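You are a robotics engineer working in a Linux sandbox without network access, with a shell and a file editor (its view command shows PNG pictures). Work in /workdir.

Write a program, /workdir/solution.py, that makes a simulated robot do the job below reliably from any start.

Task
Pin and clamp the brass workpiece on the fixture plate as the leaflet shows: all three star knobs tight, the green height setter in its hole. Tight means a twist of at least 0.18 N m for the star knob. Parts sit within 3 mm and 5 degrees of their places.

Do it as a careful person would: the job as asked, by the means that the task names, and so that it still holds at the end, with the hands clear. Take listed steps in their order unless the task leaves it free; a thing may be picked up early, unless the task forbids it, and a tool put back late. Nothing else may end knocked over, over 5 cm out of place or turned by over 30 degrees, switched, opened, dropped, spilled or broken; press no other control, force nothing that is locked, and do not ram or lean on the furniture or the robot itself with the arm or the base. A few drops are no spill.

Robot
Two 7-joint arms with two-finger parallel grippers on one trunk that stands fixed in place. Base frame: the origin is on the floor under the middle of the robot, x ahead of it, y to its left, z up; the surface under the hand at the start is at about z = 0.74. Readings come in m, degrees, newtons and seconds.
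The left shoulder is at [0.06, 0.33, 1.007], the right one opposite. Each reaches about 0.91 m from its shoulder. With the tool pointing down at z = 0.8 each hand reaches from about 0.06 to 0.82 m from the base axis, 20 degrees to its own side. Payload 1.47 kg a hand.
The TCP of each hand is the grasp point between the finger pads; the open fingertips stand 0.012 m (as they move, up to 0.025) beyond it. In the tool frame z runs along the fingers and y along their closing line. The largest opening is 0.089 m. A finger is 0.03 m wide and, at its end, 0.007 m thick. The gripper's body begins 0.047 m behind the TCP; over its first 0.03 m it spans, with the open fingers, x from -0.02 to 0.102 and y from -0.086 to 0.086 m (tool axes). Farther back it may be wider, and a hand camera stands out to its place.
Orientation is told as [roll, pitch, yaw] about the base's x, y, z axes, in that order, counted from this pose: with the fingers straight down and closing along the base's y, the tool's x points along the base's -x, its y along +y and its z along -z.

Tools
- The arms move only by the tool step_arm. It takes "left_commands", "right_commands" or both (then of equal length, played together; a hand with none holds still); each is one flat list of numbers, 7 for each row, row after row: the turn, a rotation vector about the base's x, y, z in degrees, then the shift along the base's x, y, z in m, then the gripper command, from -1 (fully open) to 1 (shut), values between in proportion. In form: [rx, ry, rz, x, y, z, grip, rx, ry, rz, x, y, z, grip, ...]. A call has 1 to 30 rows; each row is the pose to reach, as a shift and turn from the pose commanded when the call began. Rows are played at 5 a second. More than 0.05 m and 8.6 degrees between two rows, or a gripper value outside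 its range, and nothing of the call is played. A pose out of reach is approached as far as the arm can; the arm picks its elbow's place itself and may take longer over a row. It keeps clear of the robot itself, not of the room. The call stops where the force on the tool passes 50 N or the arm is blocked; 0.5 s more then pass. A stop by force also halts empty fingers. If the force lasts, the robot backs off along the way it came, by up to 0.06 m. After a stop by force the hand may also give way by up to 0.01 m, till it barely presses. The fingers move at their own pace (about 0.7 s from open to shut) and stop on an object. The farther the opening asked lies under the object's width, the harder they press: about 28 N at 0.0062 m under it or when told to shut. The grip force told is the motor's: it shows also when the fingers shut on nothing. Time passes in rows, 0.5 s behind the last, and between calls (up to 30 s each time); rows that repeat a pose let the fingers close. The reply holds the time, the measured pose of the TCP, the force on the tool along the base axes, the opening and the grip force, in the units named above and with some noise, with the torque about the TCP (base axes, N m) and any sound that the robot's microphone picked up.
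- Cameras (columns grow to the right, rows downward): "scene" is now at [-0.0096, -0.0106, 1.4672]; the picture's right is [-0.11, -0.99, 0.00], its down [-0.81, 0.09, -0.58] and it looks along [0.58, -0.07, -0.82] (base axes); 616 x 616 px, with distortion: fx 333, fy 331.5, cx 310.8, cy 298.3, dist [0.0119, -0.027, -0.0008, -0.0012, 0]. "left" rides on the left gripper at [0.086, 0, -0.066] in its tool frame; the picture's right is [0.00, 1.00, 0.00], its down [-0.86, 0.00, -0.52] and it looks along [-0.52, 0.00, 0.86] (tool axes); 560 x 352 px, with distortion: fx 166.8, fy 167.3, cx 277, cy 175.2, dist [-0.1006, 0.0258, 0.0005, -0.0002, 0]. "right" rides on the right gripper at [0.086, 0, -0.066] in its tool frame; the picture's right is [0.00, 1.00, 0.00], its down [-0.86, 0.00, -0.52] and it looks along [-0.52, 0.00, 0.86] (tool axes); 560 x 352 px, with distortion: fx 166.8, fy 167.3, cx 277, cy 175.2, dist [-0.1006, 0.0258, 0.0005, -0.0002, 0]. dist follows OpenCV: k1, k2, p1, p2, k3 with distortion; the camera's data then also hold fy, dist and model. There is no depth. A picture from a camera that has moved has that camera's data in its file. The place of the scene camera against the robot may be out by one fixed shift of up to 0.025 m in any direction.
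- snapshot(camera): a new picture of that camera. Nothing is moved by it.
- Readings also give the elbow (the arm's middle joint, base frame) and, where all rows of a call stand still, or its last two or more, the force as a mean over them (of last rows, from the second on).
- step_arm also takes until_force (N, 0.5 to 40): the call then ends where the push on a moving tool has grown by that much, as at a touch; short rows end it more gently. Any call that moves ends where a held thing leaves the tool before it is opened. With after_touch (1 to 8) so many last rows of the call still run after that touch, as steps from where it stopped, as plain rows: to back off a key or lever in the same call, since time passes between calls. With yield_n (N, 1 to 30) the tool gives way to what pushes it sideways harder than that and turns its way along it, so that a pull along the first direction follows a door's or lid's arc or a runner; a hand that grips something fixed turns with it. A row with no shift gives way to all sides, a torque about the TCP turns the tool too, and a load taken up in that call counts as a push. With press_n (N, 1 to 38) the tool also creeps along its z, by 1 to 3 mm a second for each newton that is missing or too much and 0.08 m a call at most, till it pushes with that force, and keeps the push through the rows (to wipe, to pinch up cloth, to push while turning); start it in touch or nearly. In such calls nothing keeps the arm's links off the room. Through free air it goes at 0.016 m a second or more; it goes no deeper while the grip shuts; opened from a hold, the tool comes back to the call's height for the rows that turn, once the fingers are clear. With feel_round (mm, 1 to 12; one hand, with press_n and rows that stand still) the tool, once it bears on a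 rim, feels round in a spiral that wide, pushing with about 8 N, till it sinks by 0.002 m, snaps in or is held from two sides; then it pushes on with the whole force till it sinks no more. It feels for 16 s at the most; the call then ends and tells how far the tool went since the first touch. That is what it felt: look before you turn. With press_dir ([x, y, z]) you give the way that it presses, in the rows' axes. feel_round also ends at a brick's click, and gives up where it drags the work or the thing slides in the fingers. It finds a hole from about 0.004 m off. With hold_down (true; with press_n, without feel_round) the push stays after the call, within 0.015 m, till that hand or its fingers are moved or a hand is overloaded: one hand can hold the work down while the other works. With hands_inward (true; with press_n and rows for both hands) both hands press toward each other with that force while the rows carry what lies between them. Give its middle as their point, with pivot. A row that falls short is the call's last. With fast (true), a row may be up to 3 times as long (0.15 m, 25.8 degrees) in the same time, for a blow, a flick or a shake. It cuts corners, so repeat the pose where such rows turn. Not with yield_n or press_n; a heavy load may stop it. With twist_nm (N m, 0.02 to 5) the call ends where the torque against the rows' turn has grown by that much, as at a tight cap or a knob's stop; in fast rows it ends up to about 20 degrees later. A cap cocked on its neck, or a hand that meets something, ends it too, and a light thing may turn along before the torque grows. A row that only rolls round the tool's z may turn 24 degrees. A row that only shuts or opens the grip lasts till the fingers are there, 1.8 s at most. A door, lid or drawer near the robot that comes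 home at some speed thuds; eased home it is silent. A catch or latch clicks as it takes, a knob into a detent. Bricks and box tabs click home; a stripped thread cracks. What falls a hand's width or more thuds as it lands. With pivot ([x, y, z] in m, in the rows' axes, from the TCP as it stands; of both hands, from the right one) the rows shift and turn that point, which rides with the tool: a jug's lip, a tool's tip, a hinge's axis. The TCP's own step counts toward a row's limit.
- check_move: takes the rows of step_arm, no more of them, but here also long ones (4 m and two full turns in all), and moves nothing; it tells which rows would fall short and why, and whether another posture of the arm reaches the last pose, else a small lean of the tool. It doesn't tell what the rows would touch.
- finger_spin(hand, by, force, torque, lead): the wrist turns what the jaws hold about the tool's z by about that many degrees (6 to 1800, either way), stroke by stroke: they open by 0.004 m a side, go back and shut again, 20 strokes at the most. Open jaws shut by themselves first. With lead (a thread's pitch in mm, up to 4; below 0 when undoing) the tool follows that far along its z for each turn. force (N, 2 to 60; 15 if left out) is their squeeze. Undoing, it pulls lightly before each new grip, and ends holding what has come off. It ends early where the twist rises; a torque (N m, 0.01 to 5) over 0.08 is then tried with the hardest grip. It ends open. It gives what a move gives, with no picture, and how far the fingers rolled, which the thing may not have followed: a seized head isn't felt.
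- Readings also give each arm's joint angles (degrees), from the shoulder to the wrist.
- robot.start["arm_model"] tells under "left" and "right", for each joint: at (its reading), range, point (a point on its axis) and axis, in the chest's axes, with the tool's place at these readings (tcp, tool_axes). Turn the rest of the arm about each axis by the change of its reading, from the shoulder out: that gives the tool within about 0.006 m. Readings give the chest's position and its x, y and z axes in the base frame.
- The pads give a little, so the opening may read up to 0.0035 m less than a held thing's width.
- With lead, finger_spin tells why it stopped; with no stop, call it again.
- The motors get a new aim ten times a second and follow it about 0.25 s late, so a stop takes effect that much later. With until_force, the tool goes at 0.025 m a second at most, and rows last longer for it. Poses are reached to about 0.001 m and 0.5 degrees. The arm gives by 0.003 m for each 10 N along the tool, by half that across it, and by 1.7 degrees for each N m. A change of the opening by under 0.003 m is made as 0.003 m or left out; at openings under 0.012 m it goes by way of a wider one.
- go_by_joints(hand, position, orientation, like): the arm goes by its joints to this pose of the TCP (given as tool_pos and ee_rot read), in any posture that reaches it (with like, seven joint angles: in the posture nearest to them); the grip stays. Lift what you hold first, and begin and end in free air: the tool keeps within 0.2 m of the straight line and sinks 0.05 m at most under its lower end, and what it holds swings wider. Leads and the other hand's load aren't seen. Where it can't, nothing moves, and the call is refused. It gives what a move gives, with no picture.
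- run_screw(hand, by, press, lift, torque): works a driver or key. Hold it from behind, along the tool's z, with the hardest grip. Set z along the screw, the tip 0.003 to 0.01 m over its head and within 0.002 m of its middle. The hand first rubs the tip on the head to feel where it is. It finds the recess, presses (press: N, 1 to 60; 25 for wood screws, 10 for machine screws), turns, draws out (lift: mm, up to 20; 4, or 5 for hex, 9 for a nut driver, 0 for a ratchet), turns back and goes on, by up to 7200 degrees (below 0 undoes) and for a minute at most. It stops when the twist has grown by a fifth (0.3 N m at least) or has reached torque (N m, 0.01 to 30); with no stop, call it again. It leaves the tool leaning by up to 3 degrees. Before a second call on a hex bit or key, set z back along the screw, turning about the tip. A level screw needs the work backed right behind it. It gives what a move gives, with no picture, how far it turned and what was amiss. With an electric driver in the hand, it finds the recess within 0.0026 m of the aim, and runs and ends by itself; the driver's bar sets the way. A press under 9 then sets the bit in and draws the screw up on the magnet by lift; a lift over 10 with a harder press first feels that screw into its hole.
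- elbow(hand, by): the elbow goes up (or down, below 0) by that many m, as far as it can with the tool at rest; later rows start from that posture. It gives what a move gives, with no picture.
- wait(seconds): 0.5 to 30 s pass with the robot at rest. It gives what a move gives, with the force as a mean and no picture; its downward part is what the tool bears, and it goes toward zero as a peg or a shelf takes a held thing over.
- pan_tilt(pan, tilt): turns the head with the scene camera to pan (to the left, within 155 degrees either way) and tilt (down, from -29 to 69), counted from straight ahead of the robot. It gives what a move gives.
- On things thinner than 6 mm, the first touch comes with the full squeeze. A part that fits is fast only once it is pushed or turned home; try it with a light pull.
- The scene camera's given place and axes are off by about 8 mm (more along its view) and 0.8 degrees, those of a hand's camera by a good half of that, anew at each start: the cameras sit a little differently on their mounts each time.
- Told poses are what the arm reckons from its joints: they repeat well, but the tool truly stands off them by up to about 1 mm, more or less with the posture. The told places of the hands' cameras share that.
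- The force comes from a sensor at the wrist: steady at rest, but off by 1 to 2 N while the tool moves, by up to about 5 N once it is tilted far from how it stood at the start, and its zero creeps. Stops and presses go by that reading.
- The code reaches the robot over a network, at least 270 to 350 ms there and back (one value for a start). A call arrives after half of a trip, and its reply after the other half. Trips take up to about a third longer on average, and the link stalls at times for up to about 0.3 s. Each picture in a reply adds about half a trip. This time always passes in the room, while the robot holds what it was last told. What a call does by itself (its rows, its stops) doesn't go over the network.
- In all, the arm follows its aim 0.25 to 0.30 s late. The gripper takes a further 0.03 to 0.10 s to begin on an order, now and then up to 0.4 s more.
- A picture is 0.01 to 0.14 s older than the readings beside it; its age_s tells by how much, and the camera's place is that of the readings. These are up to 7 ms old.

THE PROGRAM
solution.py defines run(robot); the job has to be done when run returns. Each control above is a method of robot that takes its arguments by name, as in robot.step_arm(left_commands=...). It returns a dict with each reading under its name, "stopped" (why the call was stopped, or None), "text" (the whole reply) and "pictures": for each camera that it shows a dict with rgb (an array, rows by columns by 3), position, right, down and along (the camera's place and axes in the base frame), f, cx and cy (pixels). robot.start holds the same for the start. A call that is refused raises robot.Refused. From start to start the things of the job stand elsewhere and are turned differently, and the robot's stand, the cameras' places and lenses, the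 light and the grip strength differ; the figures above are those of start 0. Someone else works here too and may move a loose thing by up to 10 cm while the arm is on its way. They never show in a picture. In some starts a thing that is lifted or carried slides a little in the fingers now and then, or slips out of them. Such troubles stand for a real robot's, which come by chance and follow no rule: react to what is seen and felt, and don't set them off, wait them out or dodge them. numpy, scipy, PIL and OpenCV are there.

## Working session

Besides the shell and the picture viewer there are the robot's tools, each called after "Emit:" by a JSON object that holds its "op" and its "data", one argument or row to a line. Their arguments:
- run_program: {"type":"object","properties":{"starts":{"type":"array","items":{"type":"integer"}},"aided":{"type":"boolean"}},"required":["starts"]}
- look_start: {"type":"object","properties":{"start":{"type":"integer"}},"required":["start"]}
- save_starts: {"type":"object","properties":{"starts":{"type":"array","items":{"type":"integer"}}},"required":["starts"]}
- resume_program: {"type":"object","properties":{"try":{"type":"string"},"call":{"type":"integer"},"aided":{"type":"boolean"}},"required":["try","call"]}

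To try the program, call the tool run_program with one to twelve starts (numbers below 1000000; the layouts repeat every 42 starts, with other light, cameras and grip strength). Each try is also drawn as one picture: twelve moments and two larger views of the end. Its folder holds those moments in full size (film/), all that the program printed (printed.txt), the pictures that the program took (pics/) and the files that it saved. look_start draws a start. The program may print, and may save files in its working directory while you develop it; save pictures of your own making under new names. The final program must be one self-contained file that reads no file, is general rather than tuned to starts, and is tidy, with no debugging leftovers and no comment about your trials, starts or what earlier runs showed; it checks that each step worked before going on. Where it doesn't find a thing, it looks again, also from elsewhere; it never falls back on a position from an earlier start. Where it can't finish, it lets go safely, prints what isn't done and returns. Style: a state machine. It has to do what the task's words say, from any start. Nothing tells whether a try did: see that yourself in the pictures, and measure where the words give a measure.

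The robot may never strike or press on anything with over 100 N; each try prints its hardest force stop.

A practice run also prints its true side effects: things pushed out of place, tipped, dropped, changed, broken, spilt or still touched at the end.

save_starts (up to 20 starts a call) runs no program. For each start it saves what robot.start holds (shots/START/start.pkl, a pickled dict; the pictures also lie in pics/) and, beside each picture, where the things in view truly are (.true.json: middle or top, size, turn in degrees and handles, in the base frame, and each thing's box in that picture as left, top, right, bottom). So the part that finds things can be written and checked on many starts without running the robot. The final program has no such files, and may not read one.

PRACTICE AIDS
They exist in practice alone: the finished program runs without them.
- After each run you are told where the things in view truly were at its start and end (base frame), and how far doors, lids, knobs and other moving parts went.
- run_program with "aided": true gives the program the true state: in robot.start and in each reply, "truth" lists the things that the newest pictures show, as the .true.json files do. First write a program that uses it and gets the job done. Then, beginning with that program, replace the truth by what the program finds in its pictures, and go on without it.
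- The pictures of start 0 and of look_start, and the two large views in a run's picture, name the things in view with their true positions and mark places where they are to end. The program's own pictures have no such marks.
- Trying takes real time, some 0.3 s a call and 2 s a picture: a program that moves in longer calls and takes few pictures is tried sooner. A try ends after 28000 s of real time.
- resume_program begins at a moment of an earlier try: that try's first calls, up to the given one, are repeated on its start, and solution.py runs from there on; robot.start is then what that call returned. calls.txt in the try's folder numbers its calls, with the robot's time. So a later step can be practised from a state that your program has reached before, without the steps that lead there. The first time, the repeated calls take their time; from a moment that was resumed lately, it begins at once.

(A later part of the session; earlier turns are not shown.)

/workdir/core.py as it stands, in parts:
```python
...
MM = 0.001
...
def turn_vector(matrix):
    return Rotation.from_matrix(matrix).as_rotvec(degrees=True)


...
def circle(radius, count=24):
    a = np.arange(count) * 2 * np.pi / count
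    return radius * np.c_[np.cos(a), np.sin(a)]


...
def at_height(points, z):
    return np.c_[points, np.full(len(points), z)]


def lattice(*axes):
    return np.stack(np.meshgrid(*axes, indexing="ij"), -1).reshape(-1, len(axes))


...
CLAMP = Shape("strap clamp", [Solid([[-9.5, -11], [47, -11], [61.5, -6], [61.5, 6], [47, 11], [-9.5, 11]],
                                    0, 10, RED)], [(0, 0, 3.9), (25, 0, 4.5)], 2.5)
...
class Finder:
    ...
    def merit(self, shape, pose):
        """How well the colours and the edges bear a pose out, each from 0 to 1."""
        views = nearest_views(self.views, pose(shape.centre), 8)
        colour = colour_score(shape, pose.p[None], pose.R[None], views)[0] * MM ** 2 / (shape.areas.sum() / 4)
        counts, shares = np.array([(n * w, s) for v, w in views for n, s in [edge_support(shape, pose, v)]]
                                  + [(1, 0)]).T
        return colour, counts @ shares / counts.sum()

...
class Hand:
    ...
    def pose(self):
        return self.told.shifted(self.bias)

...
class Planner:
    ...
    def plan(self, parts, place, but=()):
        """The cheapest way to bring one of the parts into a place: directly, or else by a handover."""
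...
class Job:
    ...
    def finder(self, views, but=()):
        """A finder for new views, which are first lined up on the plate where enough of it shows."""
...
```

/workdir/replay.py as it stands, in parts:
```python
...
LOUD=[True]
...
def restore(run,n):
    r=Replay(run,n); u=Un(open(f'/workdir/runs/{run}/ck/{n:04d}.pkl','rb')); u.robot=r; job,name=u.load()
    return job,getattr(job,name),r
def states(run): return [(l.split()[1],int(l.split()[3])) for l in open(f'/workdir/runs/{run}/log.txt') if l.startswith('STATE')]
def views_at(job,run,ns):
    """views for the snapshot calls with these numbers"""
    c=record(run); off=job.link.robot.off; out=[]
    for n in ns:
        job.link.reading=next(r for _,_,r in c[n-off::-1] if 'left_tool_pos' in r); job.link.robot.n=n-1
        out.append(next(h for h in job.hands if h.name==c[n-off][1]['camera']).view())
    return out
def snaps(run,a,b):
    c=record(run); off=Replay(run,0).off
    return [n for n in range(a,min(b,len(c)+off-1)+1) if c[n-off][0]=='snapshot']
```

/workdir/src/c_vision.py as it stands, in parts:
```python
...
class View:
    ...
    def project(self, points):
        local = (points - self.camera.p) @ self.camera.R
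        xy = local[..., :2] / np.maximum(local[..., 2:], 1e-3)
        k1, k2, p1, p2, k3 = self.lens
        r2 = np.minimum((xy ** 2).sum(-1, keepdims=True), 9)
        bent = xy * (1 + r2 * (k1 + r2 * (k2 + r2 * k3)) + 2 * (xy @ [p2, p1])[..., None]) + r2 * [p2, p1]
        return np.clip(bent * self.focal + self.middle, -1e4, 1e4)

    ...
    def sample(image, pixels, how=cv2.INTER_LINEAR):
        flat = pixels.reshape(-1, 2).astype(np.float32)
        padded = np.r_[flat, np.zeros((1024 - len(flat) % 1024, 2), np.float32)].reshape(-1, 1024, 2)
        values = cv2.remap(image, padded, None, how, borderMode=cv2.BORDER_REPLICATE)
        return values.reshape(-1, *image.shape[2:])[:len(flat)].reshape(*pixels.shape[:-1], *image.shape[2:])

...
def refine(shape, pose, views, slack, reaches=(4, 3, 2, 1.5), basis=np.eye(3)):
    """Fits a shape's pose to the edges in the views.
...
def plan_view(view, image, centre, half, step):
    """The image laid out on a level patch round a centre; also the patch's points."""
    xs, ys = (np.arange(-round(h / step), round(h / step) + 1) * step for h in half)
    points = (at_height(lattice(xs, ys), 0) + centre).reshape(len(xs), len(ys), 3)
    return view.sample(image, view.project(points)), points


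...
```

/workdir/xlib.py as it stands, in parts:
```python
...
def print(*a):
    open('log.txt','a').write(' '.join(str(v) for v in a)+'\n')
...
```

```bash
cd /workdir && cat > t23.py <<'EOF'
from replay import *
LOUD[0]=False
run='016_start8'; st=states(run); tiles=[]
idx=[i for i,(s,n) in enumerate(st) if s=='fetch']
def tile(v,c,half=.045):
    im,_=plan_view(v,v.rgb,np.array(c),(half,half),half/200); im=np.ascontiguousarray(im[::-1,::-1]); return (255*(im/255.)**0.7).astype(np.uint8)
i=idx[7]; job,_,r=restore(run,st[i][1]); v=views_at(job,run,snaps(run,st[i][1],st[i+1][1])[:1])[0]
part=job.plan.pick.part; q=refine(CLAMP,part.pose,[v],[1.5,1.5,.3,.7,.7,3]); 
pts=lattice(np.arange(-15,15,.1),np.arange(-15,66,.1))[:,::-1]*MM
im=v.sample(v.rgb,v.project(q(at_height(pts,.01))).reshape(300,-1,2),cv2.INTER_CUBIC).copy()
for x,rr in ((0,3.9),(25,4.5)): cv2.circle(im,(int(x*10+150),150),int(rr*10),(0,255,255))
top=np.zeros((300,1604,3),np.uint8); top[:,:im.shape[1]]=im
for k in [i for i,(s,n) in enumerate(st) if s=='release'][-4:]:
    job,_,r=restore(run,st[k][1]); V=views_at(job,run,snaps(run,st[k][1],st[k+1][1]))
    f=job.finder(V,[p.part for p in job.places if p.shape is CLAMP]+[job.hand.part])
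    for pl in job.places:
        if pl.shape is CLAMP:
            q=refine(CLAMP,pl.pose,V,[1,1,.3,1,1,3]); print(pl.label,((q(CLAMP.centre)-pl.pose(CLAMP.centre))/MM).round(1),turn_vector(q.R@pl.pose.R.T).round(1),np.round(f.merit(CLAMP,q),2))
    tiles.append(tile(V[0],job.places[7].pose(np.array([.025,0,.01]))))
cv2.imwrite('/workdir/v/a.png',np.vstack([top,np.hstack(tiles)])[...,::-1])
EOF
python3 t23.py
```

```text
far clamp [-0.4 -0.2 -0.1] [-0.  -0.7 -0.4] [0.25 0.64]
left clamp [ 0.   0.5 -0.1] [ 0.  -0.2 -0.1] [0.16 0.91]
right clamp [-0.  -0.  -0.3] [-0.3 -0.1 -0. ] [0.63 0.81]
far clamp [ 0.3 -0.2 -0.2] [0.1 0.1 1.1] [0.23 0.83]
left clamp [-0.   1.2 -0. ] [ 0.  -0.  -0.5] [0.21 0.65]
right clamp [-0.   0.8  0.1] [-0.3 -0.2 -0.3] [0.61 0.77]
far clamp [-0.1 -0.8 -0. ] [-0.1 -0.3  0.9] [0.18 0.84]
left clamp [0.3 0.8 0. ] [0. 0. 1.] [-0.    0.46]
right clamp [ 0.  -0.3 -0.1] [-0.4  0.3 -0.1] [0.01 0.58]
far clamp [-0.1 -1.3 -0.2] [-0.1  0.1  3. ] [0.21 0.63]
left clamp [0.1 1.2 0. ] [ 0.1 -0.2  0.2] [0.16 0.68]
right clamp [-0.7 -0.6 -0.2] [-0.9  0.2  1.6] [0.06 0.69]
```

View /workdir/v/a.png

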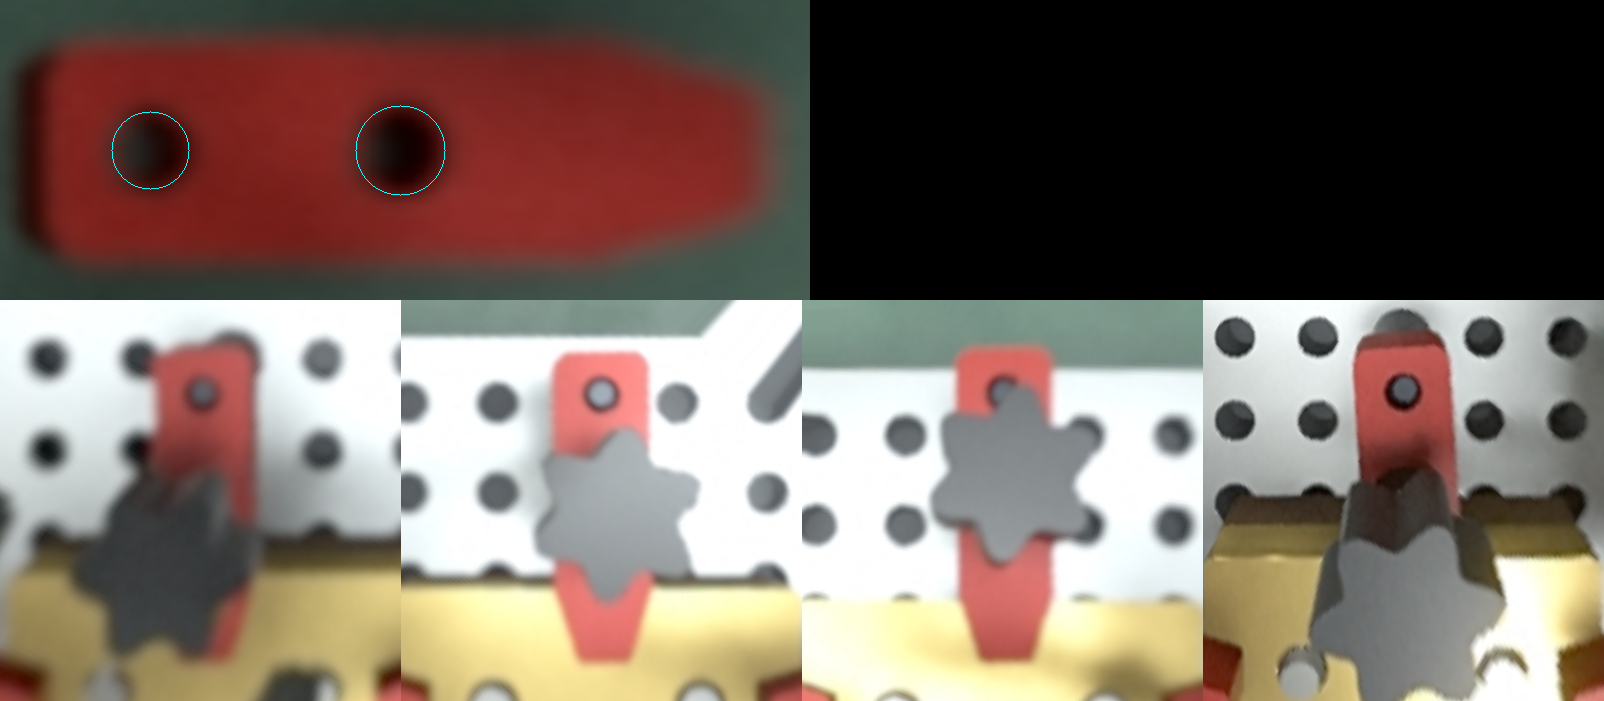

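```bash
cd /workdir && for r in 8 87 91; do echo == $r; grep -B9 "   twist" runs/016_start$r/log.txt | grep -E "miss|twist" | sed -e 's/.*F \[/F[/' -e 's/\] w/] w/' -e 's/ q .*//' -e 's/  */ /g' | awk '/twist/{print a " | " b " | " $0; n=0; next} {if(n++==0)a=$0; b=$0}'; done; grep -h "   spin" runs/016*/log.txt | sed -e 's/  */ /g' | cut -c1-32 | tr '\n' ' ' | cut -c1-1500
```

```text
== 8
F[0.6 0.4 0.2] w 0.042 | F[ 1.2 -2.5 0. ] w 0.028 |  twist 8 [0.06 0.02 0.36] 0.028
F[0.6 0.4 0.2] w 0.042 | F[ 1.2 -2.5 0. ] w 0.028 |  [458 t=1115.0] finger_spin {'hand': 'left', 'by': 1080, 'force': 15, 'lead': np.float64(1.5), 'torque': 0.25} ['fingers rolled: 464.0', 'strokes: 5', 'stopped: the twist at the wrist rose to the torque asked for']
F[0.3 0.4 0.2] w 0.042 | F[-2.9 -2.3 1.5] w 0.028 |  twist 6 [ 0. -0.05 0.38] 0.028
F[ 3.3 -0.3 0.3] w 0.0284 | F[ 4. -1.2 0.6] w 0.0284 |  twist 16 [-0.04 0.04 0.42] 0.0284
F[0.8 0.3 0.5] w 0.0424 | F[1.3 0.1 0.6] w 0.0284 |  twist 14 [-0.02 0.14 0.36] 0.0284
F[0.9 0.4 0.6] w 0.0432 | F[-3.3 1.1 1.5] w 0.0284 |  twist 4 [ 0. -0.01 0.35] 0.0284
== 87
F[ 0. -0.5 -0.2] w 0.0422 | F[-1. -3.2 0.5] w 0.0281 |  twist 10 [ 0.04 -0.03 0.36] 0.0281
F[-0.4 -0.1 0.2] w 0.0422 | F[ 2.8 -2.2 -0.1] w 0.0281 |  twist 8 [0.03 0.09 0.36] 0.0281
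F[-0.1 -0.6 0.1] w 0.0422 | F[ 1.6 -2.6 1.4] w 0.0281 |  twist 10 [-0.05 0.1 0.38] 0.0281
F[-0.1 -0.5 -0.3] w 0.0433 | F[-2. -3.6 1.6] w 0.0285 |  twist 2 [0. 0.08 0.37] 0.0285
F[ 0. -0.3 0.6] w 0.0433 | F[3.6 0.1 0.3] w 0.0285 |  twist 2 [-0.03 0.01 0.38] 0.0285
== 91
F[0.1 0. 0. ] w 0.0418 | F[4.4 0. 0.1] w 0.0279 |  twist 10 [-0.08 -0.09 0.38] 0.0279
F[-0.8 0.1 -0.1] w 0.0418 | F[-3.7 4.8 1.5] w 0.0285 |  twist 14 [-0.01 -0.13 0.36] 0.0285
F[0.4 0.2 0.1] w 0.0418 | F[ 0.1 0.4 -0.1] w 0.0285 |  twist 10 [ 0.1 -0.28 0.36] 0.0285
F[0.3 0.4 0. ] w 0.0431 | F[4.7 1.5 0.1] w 0.0285 |  twist 4 [-0.04 -0.27 0.36] 0.0285
F[ 0.4 0.9 -0.1] w 0.0887 | F[-0.5 3.3 1. ] w 0.0285 |  twist 2 [0.03 0.23 0.36] 0.0285
 spin [ 0.1609 0.8247 -2.5241] [  spin [ 0.2609 1.3247 -1.321 ] [  spin [ 0.928 0.0128 -1.5564] [0  spin [ 0.328 0.1128 -0.746 ] [0  spin [ 1.7165 0.8128 -1.2542] [  spin [ 0.0165 -0.1872 0.154 ] [  spin [ 0.7651 -0.77 -2.5736] [   spin [ 0.2651 -1.07 -2.084 ] [   spin [ 0.3386 -0.3769 -2.5595]   spin [ 0.4386 -0.8769 -0.5266]   spin [ 0.2435 -1.5223 -2.7861]   spin [ 0.3435 -1.1223 -1.0673]   spin [-0.2819 -0.4048 -5.1451]   spin [-0.4819 -0.5048 -1.9788]   spin [-0.2199 -0.1302 -5.035 ]   spin [-0.6199 -0.2302 -1.7871]   spin [-0.6439 -0.2302 -4.9107]   spin [-0.9439 0.0698 -1.6871] [  spin [-0.7923 -0.42 -2.9823] [   spin [-0.4923 -0.32 -0.5979] [   spin [-0.3215 -0.1551 -3.1295]   spin [-0.0215 -0.5551 -1.0841]   spin [-0.8055 -0.7111 -2.4899]   spin [-0.4055 -0.7111 0.2021] [  spin [ 1.5938 0.1584 -2.4016] [  spin [ 1.3938 -0.0416 -1.0439]   spin [ 1.1824 0.6509 -3.3264] [  spin [ 1.0824 0.1509 -1.4939] [  spin [ 1.5051 0.4509 -2.55 ] [0  spin [ 1.2051 0.4509 -1.4689] [  spin [ 0.4827 -1.3262 -2.3135]   spin [ 0.3827 -1.1262 -1.4455]   spin [ 0.6224 -1.0121 -3.4948]   spin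 [ 0.2224 -0.0121 -1.0423]   spin [ 0.223 -0.5123 -3.0306] [  spin [ 0.623 0.1877 -1.8756] [   spin [ 0.0017 -0.7951 -1.5775]   spin [-0.5983 -1.0951 -1.4666]   spin [-0.3193 -1.209 -1.858 ] [  spin [-0.4193 -0.809 -1.4583] [  spin [-1.6258 -1.9791 -2.891 ]   spin [-0.9258 -1.7791 -0.803 ]   spin [ 1.2168 0.2431 -3.9578] [  spin [ 0.8168 -1.1569 -0.2315]   spin [ 1.553 -1.4994 -2.005 ] [  spin [ 0.553 -
```

```bash
cd /workdir; ls; wc -l src/*; cat build.sh; cat dev/full.py
```

```text
build.sh
common.py
core.py
dev
dev_head.py
fits.py
ft.sh
lg.sh
mk.sh
pics
pt.sh
replay.py
runs
shots
solution.py
src
start0
sub.py
t1.py
t10.py
t11.py
t12.py
t13.py
t14.py
t15.py
t16.py
t17.py
t18.py
t19.py
t2.py
t20.py
t21.py
t22.py
t23.py
t24.py
t25.py
t3.py
t4.py
t5.py
t6.py
t7.py
t8.py
t9.py
v
xlib.py
   200 src/a_geometry.py
    84 src/b_shapes.py
   316 src/c_vision.py
   331 src/c_work_finder.py
   232 src/d_motion.py
   367 src/e_planning.py
   529 src/f_job.py
  2059 total
#!/bin/bash
# build.sh            -> final solution.py ; build.sh dev.py -> sources + dev helpers + that file
cd /workdir
cat src/*.py > core.py; echo "log = lambda *a: None" >> core.py
if [ -z "$1" ]; then cat src/*.py | grep -v '#DEV$' > solution.py; else cat src/*.py dev_head.py "$@" > solution.py; fi
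python3 -c "import ast;ast.parse(open('solution.py').read())"
STOP=lambda job,name: job.mishaps>=12
```

```bash
cd /workdir; cat src/f_job.py
```

```text
# ---------------------------------------------------------------- the job

KIT = [[PIN_HOLDER], [KNOB_HOLDER], [BOARD], [WORKPIECE], [CLAMP] * 3, [SETTER], [KNOB] * 3 + [POST] * 3, [PIN] * 2]
HOLDERS = (PIN_HOLDER, KNOB_HOLDER)
THREAD_PITCH, THREAD_TRAVEL = 1.5, 6
KNOB_OPENING = 43 * MM
SNUG_TWIST, TIGHT_TWIST = 0.25, 0.35
MAX_MISHAPS = 30


def backed(tool, distance):
    return tool.shifted(-distance * tool.axis)


def misplacement(shape, pose, goal):
    """How far a pose is from a goal, in metres and degrees; turns that leave the shape alike do not count."""
    if shape.round:
        angle = angle_between(pose.axis, goal.axis)
    else:
        angle = min(np.linalg.norm(turn_vector(pose.R @ (goal @ spin).R.T)) for spin in spins(360 if shape is CLAMP else 180))
    return np.linalg.norm(pose(shape.centre) - goal(shape.centre)), angle


class Job:
    """The state machine: each state does one thing, checks it, and returns the next state."""

    def __init__(self, robot):
        self.link = Link(robot)
        self.hands = left, right = Hand(self.link, "left"), Hand(self.link, "right")
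        left.other, right.other = right, left
        self.planner, self.places, self.plan, self.hand = None, [], None, None
        self.mishaps = self.retries = self.surveys = self.unseen = 0
        self.suspect = None

    def run(self):
        state = self.stand_back
        state = getattr(self, FIRST[0]) #DEV
        while state:
            log('STATE', state.__name__, self.link.reading['clock'], self.link.robot.n, round(time.process_time())) #DEV
            checkpoint(self, state) #DEV
            try:
                state = state()
            except Exception as trouble:
                print(f"{state.__name__}: {trouble}")
                log('TROUBLE', trouble, '' if isinstance(trouble, Trouble) else traceback.format_exc()) #DEV
                self.mishaps += 1
                state = self.recover if self.mishaps < MAX_MISHAPS + 5 else self.finish

    # ---- moving and looking

    def travel(self, hand, goal, opening=None):
        """Takes a hand along a clear way to a pose."""
        if opening is not None:
            hand.set_grip(opening)
        hand.raise_elbow()
        hand.move(*self.planner.route(hand, goal, max(hand.opening, opening or 0)))

    def send_to_rest(self, *hands):
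        for hand in hands:
            if np.linalg.norm(hand.goal.p - hand.rest.p) > 0.01:
                self.travel(hand, hand.rest, None if hand.part else FULL_OPENING)
                hand.untangle()

    def tour(self, hand, stops):
        """Pictures from a hand's camera at those of the stops that it can reach."""
        self.send_to_rest(hand.other)
        views = []
        for stop in stops:
            pose = self.planner.viewpoint(hand, *stop)
            if pose:
                self.travel(hand, pose, FULL_OPENING)
                views.append(hand.view())
        return views

    def finder(self, views, but=()):
        """A finder for new views, which are first lined up on the plate where enough of it shows."""
        plate = self.planner.plate
        finder = Finder(views, self.planner.ground, [t for t in self.planner.things if t not in but])
        for view in views:
            seen = refine(PLATE, plate, [view], [0.7] * 3 + [0.25] * 3, (2.5, 1.5, 1.5))
            count, share = edge_support(PLATE, seen, view)
            if count > 300 and share > 0.6:
                view.camera = plate @ seen.inverse @ view.camera
        return finder

    def loose_parts(self):
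        placed = [place.part for place in self.places]
        return [t for t in self.planner.things if t.shape in SIGNS and t.shape not in HOLDERS and t not in placed]

    def movable_things(self):
        """All but the parts that are screwed down or built upon."""
        placed = [place for place in self.places if place.part]
        fixed = [a.part for a, b in itertools.combinations(placed, 2) if a.shape.gap(a.pose.inverse(b.part.cloud)).min() < 3 * MM]
        fixed += [place.part for place in placed if place.turned]
        return [t for t in self.planner.things if t.shape in SIGNS and t not in fixed]

    def missing(self):
        return sum(map(len, KIT)) - sum(t.shape in SIGNS for t in self.planner.things)

    # ---- getting to know the bench

    def stand_back(self):
        for hand in sorted(self.hands, key=lambda hand: -hand.side * hand.pose.p[1]):
            hand.go_by_joints(hand.rest)
        return self.locate_plate

    def locate_plate(self):
        for pan, tilt in ((0, 52), (12, 46), (-12, 58)):
            self.link.call("pan_tilt", pan=pan, tilt=tilt)
            score, plate = match_plate(View(self.link.picture("scene")), np.array([0.6, 0, 0.756]),
                                       np.array([0.27, 0.35]), 2 * MM, [0], [-4, 0, 4])
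            log('plate', score, plate.p) #DEV
            if score > 0.45:
                self.planner = Planner(self.hands, plate)
                self.planner.things = [Thing(LEAFLET, Pose(plate.p + (0.15, y, 0), EASEL)) for y in (0, 0.42)]
                return self.calibrate
        raise Trouble("the fixture plate is not in sight")

    def survey_stops(self, hand, spots):
        top = self.planner.plate.p + PLATE_HEIGHT * Z
        return [(top + (x, hand.side * y, 0.16), np.zeros(3), -Z, hand.side * yaw) for x, y, yaw in spots]

    def calibrate(self):
        """Measures how each hand's camera sits, and where the plate is, while taking a first look round."""
        guess, tours, plates = self.planner.plate, [], []
        top = guess.p + PLATE_HEIGHT * Z
        for hand in self.hands:
            hand.mount, hand.bias = Pose(), np.zeros(3)
            outward = across(top - hand.shoulder, Z)
            sideways = np.cross(outward, Z)
            slants = [(0, sideways, 0), (45, sideways, 28), (90, outward, 22), (135, outward, -22), (180, sideways, 0)]
            views = self.tour(hand, self.survey_stops(hand, [(-0.13, 0.33, 20), (0.04, 0.33, 20), (0.04, 0.12, 0), (-0.13, 0.12, 0)]))
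            close = self.tour(hand, [(top, np.array([0.035, 0, 0.125]), turn(axis, lean) @ -Z, hand.side * yaw)
                                     for yaw, axis, lean in slants])
            views += close + self.tour(hand, self.survey_stops(hand, [(0, 0.27, 180), (0, 0.25, 90)]))
            seen = [(view, match_plate(view, top, 0.06, 2 * MM, np.arange(-12, 13, 8) * MM, [0])[1]) for view in close]
            for _ in range(2):
                sightings = [(view.told, view.camera.inverse @ pose) for view, start in seen
                             for pose in [sight_plate(view, start)] if pose]
                if len(sightings) < 3:
                    raise Trouble(f"the {hand.name} camera sees too little of the plate")
                hand.mount, plate, misfits = calibrate(sightings)
                for view in views:
                    view.camera = view.told @ hand.mount
                seen = [(view, plate) for view in views]
            log('calibration', hand.mount.p / MM, turn_vector(hand.mount.R), plate.p, turn_vector(plate.R), misfits.round(2)) #DEV
            if np.sum(misfits < 1) < 4:
                raise Trouble(f"the {hand.name} camera's pictures of the plate disagree")
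            tours.append(views)
            plates.append(plate)
        plate = Pose(np.mean([p.p for p in plates], 0), turn(Z, np.mean([turn_vector(p.R)[2] for p in plates])))
        for hand, views, own in zip(self.hands, tours, plates):
            hand.bias = plate.p - own.p
            for view in views:
                view.camera = view.camera.shifted(hand.bias)
        self.planner.plate, self.places = plate, leaflet_places(plate)
        self.map_bench(tours[0] + tours[1])
        return self.survey if self.unseen else self.choose

    def map_bench(self, views):
        """Finds everything afresh in views of the whole bench."""
        planner, plate = self.planner, self.planner.plate
        ground = planner.ground = Ground(views, plate)
        known = [Thing(PLATE, plate)] + [Thing(LUG, plate @ Pose(side * 0.1295 * Y)) for side in (1, -1)]
        finder = Finder(views, ground, known + [place.part for place in self.places if place.part])
        finder.find_leaflet(plate)
        for shapes in KIT:
            if KNOB in shapes:
                ground.rule_out_neighbours(views, finder.known)
                finder = Finder(views, ground, finder.known)
            finder.find_missing(shapes, plate.p[:2] - (0.22, 0.46), plate.p[:2] + (0.33, 0.43))
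        planner.things, planner.clutter = finder.known, ground.clutter(views, finder.known)
        self.unseen = self.missing()
        log_things(self) #DEV

    def survey(self):
        """Looks over the whole bench again, each time from other places."""
        self.surveys += 1
        if self.surveys > 4:
            return self.finish
        shift, views = 0.025 * (-1) ** self.surveys * (1 + self.surveys // 3), []
        for hand in self.hands:
            spots = [(-0.15, 0.36, 20), (-0.17, 0.2, 0), (-0.15, 0.05, 0), (0.02, 0.05, 30), (0.12, 0.16, 20), (0.12, 0.33, 20),
                     (0.1, 0.3, 100), (0.08, 0.25, 180), (-0.08, 0.25, 180), (0, 0.2, 270)]
            views += self.tour(hand, self.survey_stops(hand, [(x + shift, y - shift, yaw) for x, y, yaw in spots]))
        self.map_bench(views)
        return self.choose

    def search(self):
        """Looks round a spot where something was not as expected."""
        planner, spot = self.planner, np.r_[self.suspect[:2], self.planner.plate.p[2] + 0.16]
        hand = min(self.hands, key=lambda hand: np.linalg.norm(spot - hand.shoulder))
        views = self.tour(hand, [(spot + (x, hand.side * y, 0), np.zeros(3), -Z, hand.side * yaw) for x, y, yaw in
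                                 [(-0.04, 0.07, 20), (-0.04, -0.07, 0), (0.07, -0.05, 45), (0.05, 0.03, 110), (0, 0, 190)]])
        finder, gone = self.finder(views), []
        for thing in self.movable_things():
            if np.linalg.norm(thing.centre[:2] - spot[:2]) < 0.16 and nearest_views(views, thing.centre, 1):
                thing.pose = finder.settle(thing.shape, thing.pose)
                if finder.merit(thing.shape, thing.pose)[1] < 0.45:
                    gone.append(thing)
        for place in self.places:
            if place.part in gone or (place.part and not self.is_seated(place, place.part.pose)):
                place.part, place.done = None, False
        finder = Finder(views, planner.ground, [t for t in planner.things if t not in gone])
        for shapes in KIT:
            finder.find_missing(shapes, spot[:2] - 0.17, spot[:2] + 0.17)
        planner.things, self.suspect = finder.known, None
        log_things(self) #DEV
        return self.survey if self.missing() > self.unseen else self.choose

    # ---- bringing one part to its place

    @staticmethod
    def is_seated(place, pose):
        sunk = np.clip(place.pose.p[2] - pose.p[2], 0, 8 * MM) * (place.shape is KNOB)
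        if place.shape is PIN and pose.axis[2] < 0:
            pose = pose @ Pose(PIN.height * Z, turn(X, 180))
        way, angle = misplacement(place.shape, pose.shifted(sunk * Z), place.pose)
        return way < 2.5 * MM and angle < 4.5

    def choose(self):
        """Decides what to do for the leaflet's next step."""
        planner, loose = self.planner, self.loose_parts()
        knobs = [place for place in self.places if place.shape is KNOB]
        to_check = [place for place in knobs if not place.checked] * all(place.done for place in knobs)
        place = next(iter(to_check + [place for place in self.places if not place.done]), None)
        self.retries = 0
        if place is None or self.mishaps >= MAX_MISHAPS:
            return self.finish
        blockers = planner.in_the_way(place, loose)
        for part in blockers:
            if part.shape is place.shape and self.is_seated(place, part.pose):
                place.part, place.done = part, place.shape is not KNOB
                return self.choose
        if place.part:
            self.plan = SimpleNamespace(place=place)
            return self.tighten
        parts = blockers[:1] or [part for part in loose if part.shape is place.shape]
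        if not parts:
            return self.survey
        if len(blockers) > 1 or parts[0].shape is not place.shape:
            self.plan = planner.plan_aside(parts[0])
        else:
            self.plan = planner.plan(parts, place)
            if not self.plan.pick:
                neighbours = sorted(set(loose) - set(parts), key=lambda t: min(np.linalg.norm(t.centre - p.centre) for p in parts))
                asides = itertools.chain((planner.plan_aside(part, place) for part in parts),
                                         (planner.plan_aside(part) for part in neighbours[:2]))
                self.plan = next(filter(None, asides), None)
        if not self.plan:
            self.suspect = parts[0].centre
            raise Trouble(f"no way to grip a {parts[0].shape.name}")
        log('PLAN', place.label, self.plan.place.label, round(self.plan.cost, 1), self.plan.pick.hand.name, self.plan.pick.part.centre, 'handover' * bool(self.plan.handover)) #DEV
        return self.fetch

    def fetch(self):
        """Takes a last look at the part, grips it and lifts it."""
        pick = self.plan.pick
        hand, part, grasp = pick.hand, pick.part, pick.grasp
        self.hand, self.grasp, self.suspect, part.pose = hand, grasp, part.centre, pick.pose
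        self.send_to_rest(hand.other)
        self.travel(hand, hand.eased(backed(part.pose @ pick.held, APPROACH), 0.64), grasp.opening)
        finder = self.finder([hand.view()], (part,))
        pose = refine(part.shape, part.pose, finder.views, [1.5, 1.5, 0.3, 0.7, 0.7, 3])
        log_fit('fetch', finder, part.shape, part.pose, pose) #DEV
        if not finder.bears_out(part.shape, pose):
            self.planner.things.remove(part)
            raise Trouble(f"the {part.shape.name} is not where it was")
        part.pose = pose
        tool = pose @ pick.held
        if hand.feel(backed(tool, 0.7 * APPROACH), tool, force=5):
            if np.linalg.norm(hand.pose.p - tool.p) > 2 * MM:
                raise Trouble(f"the fingers met something on the way to the {part.shape.name}")
            hand.move(backed(hand.goal, 0.5 * MM))
        self.take(hand, part, grasp)
        hand.move(hand.goal.shifted(0.03 * Z), pace=0.012)
        self.check_hold(hand)
        return self.hand_over if self.plan.handover else self.align if self.plan.place.lead else self.put_down

    def take(self, hand, part, grasp):
        hand.open_to(0)
        if not -4 * MM < hand.opening - grasp.width < (5.5 if grasp.width == 28 * MM else 2) * MM:
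            raise Trouble(f"the {part.shape.name} is not between the {hand.name} fingers")
        hand.part, hand.width = part, hand.opening
        hand.in_hand = hand.as_gripped = hand.pose.inverse @ part.pose

    def check_hold(self, hand):
        self.suspect = hand.pose.p
        hand.part.pose = hand.pose @ hand.in_hand
        if not hand.holds:
            raise Trouble(f"the {hand.part.shape.name} has slipped out")

    def measure(self, hand, watchers, expected, earlier=()):
        """Finds how a part sits in the fingers. Returns the new views and their cameras in the tool frame, for the next look."""
        part, tool = hand.part, hand.pose
        self.check_hold(hand)
        finder = self.finder([watcher.view() for watcher in watchers], (part,))
        looks = [(view, tool.inverse @ view.camera) for view in finder.views]
        for view, camera in earlier:
            view.camera = tool @ camera
            finder.views.append(view)
        part.pose = finder.track(part.shape, tool @ expected, tool)
        log_fit('measure', finder, part.shape, tool @ expected, part.pose, tool) #DEV
        hand.in_hand = tool.inverse @ part.pose
        return looks

    def hand_over(self):
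        """Passes a lying part to the other hand, which takes it by its top."""
        giver, taker, meeting = self.hand, self.hand.other, self.plan.handover
        part = giver.part
        self.travel(giver, meeting.pose @ self.plan.pick.held)
        self.check_hold(giver)
        self.travel(taker, backed(meeting.pose @ meeting.held, APPROACH), meeting.grasp.opening)
        self.measure(giver, (giver, taker), giver.in_hand)
        tool = part.pose @ meeting.held
        if taker.feel(backed(tool, 0.7 * APPROACH), tool, force=5):
            raise Trouble("the hands met at the handover")
        self.take(taker, part, meeting.grasp)
        giver.part, self.hand, self.grasp = None, taker, meeting.grasp
        giver.open_to(self.plan.pick.grasp.width + 16 * MM)
        giver.move(backed(giver.goal, 0.06), pace=0.015)
        self.check_hold(taker)
        self.send_to_rest(giver)
        return self.align

    def align(self):
        """Holds the part just over its place, and corrects it by the pictures of both hands."""
        hand, place, planner = self.hand, self.plan.place, self.planner
        part = hand.part
        self.target = planner.setting(hand, self.grasp, hand.as_gripped.inverse, place, (part,))[1]
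        if not self.target:
            raise Trouble(f"the {part.shape.name} cannot be set down as it is held")
        tools = [self.tool_over(place.lead + 0.012), self.tool_over(0)]
        self.travel(hand, tools[0])
        self.check_hold(hand)
        post = planner.watch_pose(hand, tools, self.target.p + (place.lead + 0.012) * Z)
        if post:
            self.travel(hand.other, post, FULL_OPENING)
        self.watchers = [hand] + [hand.other] * bool(post)
        expected, looks = hand.in_hand, ()
        for look in range(4):
            looks = self.measure(hand, self.watchers, expected, looks)
            goal = self.tool_over(place.lead + 0.004)
            log('   off', (part.pose.p - self.target.p) / MM, turn_vector(part.pose.R @ self.target.R.T).round(2)) #DEV
            if look and np.linalg.norm(goal(hand.in_hand.p) - part.pose.p) < 1.5 * MM:
                break
            if hand.feel(goal, force=5):
                hand.move(hand.goal.shifted(0.006 * Z))
        return self.insert

    def tool_over(self, height):
        """The tool's pose that has the part at a height over its place; it leans a little where the arm is too short."""
        hand, foot = self.hand, self.target.shifted(height * Z)
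        tool = foot @ hand.in_hand.inverse
        axis = np.cross(Z, across(hand.shoulder - tool.p, Z))
        leaning = (tool.turned(turn(axis, lean), foot.p) for lean in np.arange(0, 10, 0.25))
        return next((pose for pose in leaning if hand.posture(pose).stretch < MAX_STRETCH - 2 * MM), tool)

    def insert(self):
        """Lowers the part in short, soft steps till it sits; where it rests on a rim, it circles ever wider."""
        hand, place = self.hand, self.plan.place
        line, radius = self.tool_over(0), 0
        hand.move(self.tool_over(place.lead + 0.002))
        while True:
            short = hand.pose.p[2] - line.p[2]
            aim = line.shifted(max(short - 3.5 * MM, -4 * MM) * Z)
            ring = at_height(circle(radius, 8 + round(3 * radius / MM)), 0) if radius else []
            stop = hand.play([aim.shifted(offset) for offset in ring] + [aim])
            left = hand.pose.p[2] - line.p[2]
            log('   step', round(radius / MM, 1), ((hand.pose.p - line.p) / MM).round(1), hand.read('force')) #DEV
            self.check_hold(hand)
            if short - left > 1.2 * MM and not stop:
                line, radius = line.shifted(bool(radius) * (hand.pose.p - line.p) * (1, 1, 0)), 0
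            elif left < 1.5 * MM or (left < 3 * MM and radius):
                hand.play([line.shifted(left * Z)])
                return self.release
            elif radius < 2.5 * MM and not stop:
                radius += 0.7 * MM
            else:
                hand.move(line.shifted((place.lead + 0.006) * Z), pace=0.005)
                raise Trouble(f"the {place.shape.name} sticks {left / MM:.0f} mm short of its seat")

    def release(self):
        """Lets go, draws back, and sees whether the part sits."""
        hand, place = self.hand, self.plan.place
        part, hand.part = hand.part, None
        hand.open_to(self.grasp.opening)
        hand.move(backed(hand.goal, 0.03), pace=0.01)
        finder = self.finder([watcher.view() for watcher in self.watchers], (part,))
        part.pose = fit(part.shape, self.target, finder.views, [1, 1, 1, 2, 2, 2])
        log_fit('seated', finder, part.shape, self.target, part.pose) #DEV
        self.send_to_rest(hand.other)
        if not place.label:
            return self.search
        if not finder.bears_out(part.shape, part.pose) or not self.is_seated(place, part.pose):
            raise Trouble(f"the {part.shape.name} does not sit as it should")
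        place.part, place.done, place.turned, self.suspect = part, place.shape is not KNOB, 0, None
        return self.choose

    def put_down(self):
        """Lays the part on a free spot."""
        hand, self.target = self.hand, self.plan.place.pose
        self.travel(hand, self.tool_over(0.02))
        self.measure(hand, [hand], hand.in_hand)
        hand.move(self.tool_over(0.008))
        hand.feel(self.tool_over(-0.005), force=2, pace=0.002)
        hand.part.pose, hand.part = self.target, None
        hand.open_to(self.grasp.opening + 0.004)
        hand.move(backed(hand.goal, 0.03), pace=0.01)
        return self.search if self.retries else self.choose

    # ---- the knobs

    def tighten(self):
        """Spins a knob down unless it is down already, and twists it tight."""
        place = self.plan.place
        knob, self.suspect = place.part, place.pose.p
        knob.pose = Pose(np.r_[place.pose.p[:2], knob.pose.p[2]], at_rest(KNOB, knob.pose))
        _, pick = next(self.planner.picks([knob], setting_grasps), (0, None))
        if not pick:
            raise Trouble("no way to grip the knob")
        hand, tool = pick.hand, knob.pose @ pick.held
        self.send_to_rest(hand.other)
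        self.travel(hand, backed(tool, 0.03), pick.grasp.opening)
        if hand.feel(tool, force=5):
            raise Trouble("the fingers met something on the way to the knob")
        snug = place.done
        for _ in range(6):
            if snug and self.twist(hand):
                break
            snug = self.spin(hand, place, 1080)
            depth = THREAD_TRAVEL * MM if snug else min(THREAD_TRAVEL, THREAD_PITCH * place.turned / 360) * MM
            rolls = [Pose(np.r_[tool.p[:2], place.pose.p[2] + pick.held.p[2] - depth],
                          swing(hand.pose.axis, tool.axis) @ hand.pose.R) @ spin for spin in spins(60)]
            hand.move(min(rolls, key=lambda pose: abs(hand.posture(pose).roll)))
            hand.raise_elbow()
        else:
            raise Trouble("the knob turns without getting tight")
        if place.turned < 180 * THREAD_TRAVEL / THREAD_PITCH:
            self.spin(hand, place, -place.turned - 120)
            raise Trouble("the knob jams before it is down")
        knob.pose = Pose(place.pose.p - THREAD_TRAVEL * MM * Z, at_rest(KNOB, hand.pose @ pick.held.inverse))
        hand.move(backed(hand.goal, 0.03), pace=0.01)
        for other in self.places:
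            other.checked = other is place or (other.checked and place.done)
        place.done, self.suspect = True, None
        return self.choose

    def spin(self, hand, place, degrees):
        """Turns a knob stroke by stroke; tells whether it has come to bear."""
        reply = self.link.call("finger_spin", hand=hand.name, by=degrees, force=15, lead=THREAD_PITCH * np.sign(degrees),
                               **({"torque": SNUG_TWIST} if degrees > 0 else {}))
        log('   spin', (hand.told.p - hand.aim.p) / MM, hand.read('moment'), hand.opening, hand.read('joint angles')) #DEV
        hand.aim, place.turned = hand.told, max(0, place.turned + np.copysign(reply["fingers rolled"], degrees))
        hand.open_to(KNOB_OPENING)
        return "twist" in reply["text"]

    def twist(self, hand):
        """Grips a knob and turns it on by small steps; tells whether the wrist, at rest, feels it to be tight."""
        start = hand.goal
        hand.play([start] * 3)
        unloaded = hand.read("moment")
        hand.open_to(0)
        for degrees in range(2, 50, 2):
            hand.play([start @ Pose(R=turn(Z, degrees))] * 3)
            tight = (unloaded - hand.read("moment")) @ start.axis >= TIGHT_TWIST
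            if tight:
                break
        log('   twist', degrees, hand.read('moment') - unloaded, hand.opening) #DEV
        hand.open_to(KNOB_OPENING)
        return tight

    # ---- mishaps and the end

    def recover(self):
        """Gets the hands free or goes on with what they hold, and has a look at what went wrong."""
        if not self.places:
            return self.stand_back
        self.planner.doubt = 1.5
        for hand in self.hands:
            if hand.part and not hand.holds:
                self.suspect = hand.pose.p
                self.planner.things.remove(hand.part)
                hand.part = None
            if not hand.part and hand.pose.p[2] < hand.rest.p[2] - 0.05:
                hand.open_to(max(hand.opening, 0.012) + 0.008)
                hand.play(hand.path([backed(hand.goal, 0.04)], 0.01))
        if not any(hand.part for hand in self.hands):
            return self.choose if self.suspect is None else self.search
        self.retries += 1
        self.send_to_rest(self.hand.other)
        if self.retries % 3 == 0 or self.mishaps >= MAX_MISHAPS:
            return self.give_back
        if self.plan.handover and self.hand is self.plan.pick.hand:
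            return self.hand_over
        return self.align if self.plan.place.lead else self.put_down

    def give_back(self):
        """Finds a spot for a part that cannot be brought to its place as it is held."""
        hand, pick, planner = self.hand, self.plan.pick, self.planner
        places = planner.spare_places(Thing(hand.part.shape, pick.pose if hand is pick.hand else Pose()))
        _, place = cheapest([(index / 20, place) for index, place in enumerate(places)],
                            lambda place: planner.setting(hand, self.grasp, hand.as_gripped.inverse, place, (hand.part,))[0])
        if not place:
            raise Trouble(f"no spot to put the {hand.part.shape.name} down")
        self.plan = SimpleNamespace(pick=pick, handover=None, place=place)
        return self.align if place.lead else self.put_down

    def finish(self):
        """Lets go of anything still held, takes the hands away and tells what is left undone."""
        for hand in sorted(self.hands, key=lambda hand: bool(hand.part)):
            try:
                if hand.holds:
                    hand.feel(hand.goal.shifted((self.planner.plate.p[2] - hand.goal.p[2]) * Z), force=3)
                    hand.open_to(hand.opening + 0.012)
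                    hand.move(backed(hand.goal, 0.04), pace=0.01)
                hand.part = None
                if self.planner:
                    self.send_to_rest(hand)
            except Trouble as trouble:
                print(trouble)
        undone = [place.label for place in self.places or leaflet_places(Pose()) if not place.done]
        print("Not done: " + ", ".join(undone) if undone else "The set-up is complete.")


def run(robot):
    Job(robot).run()
```

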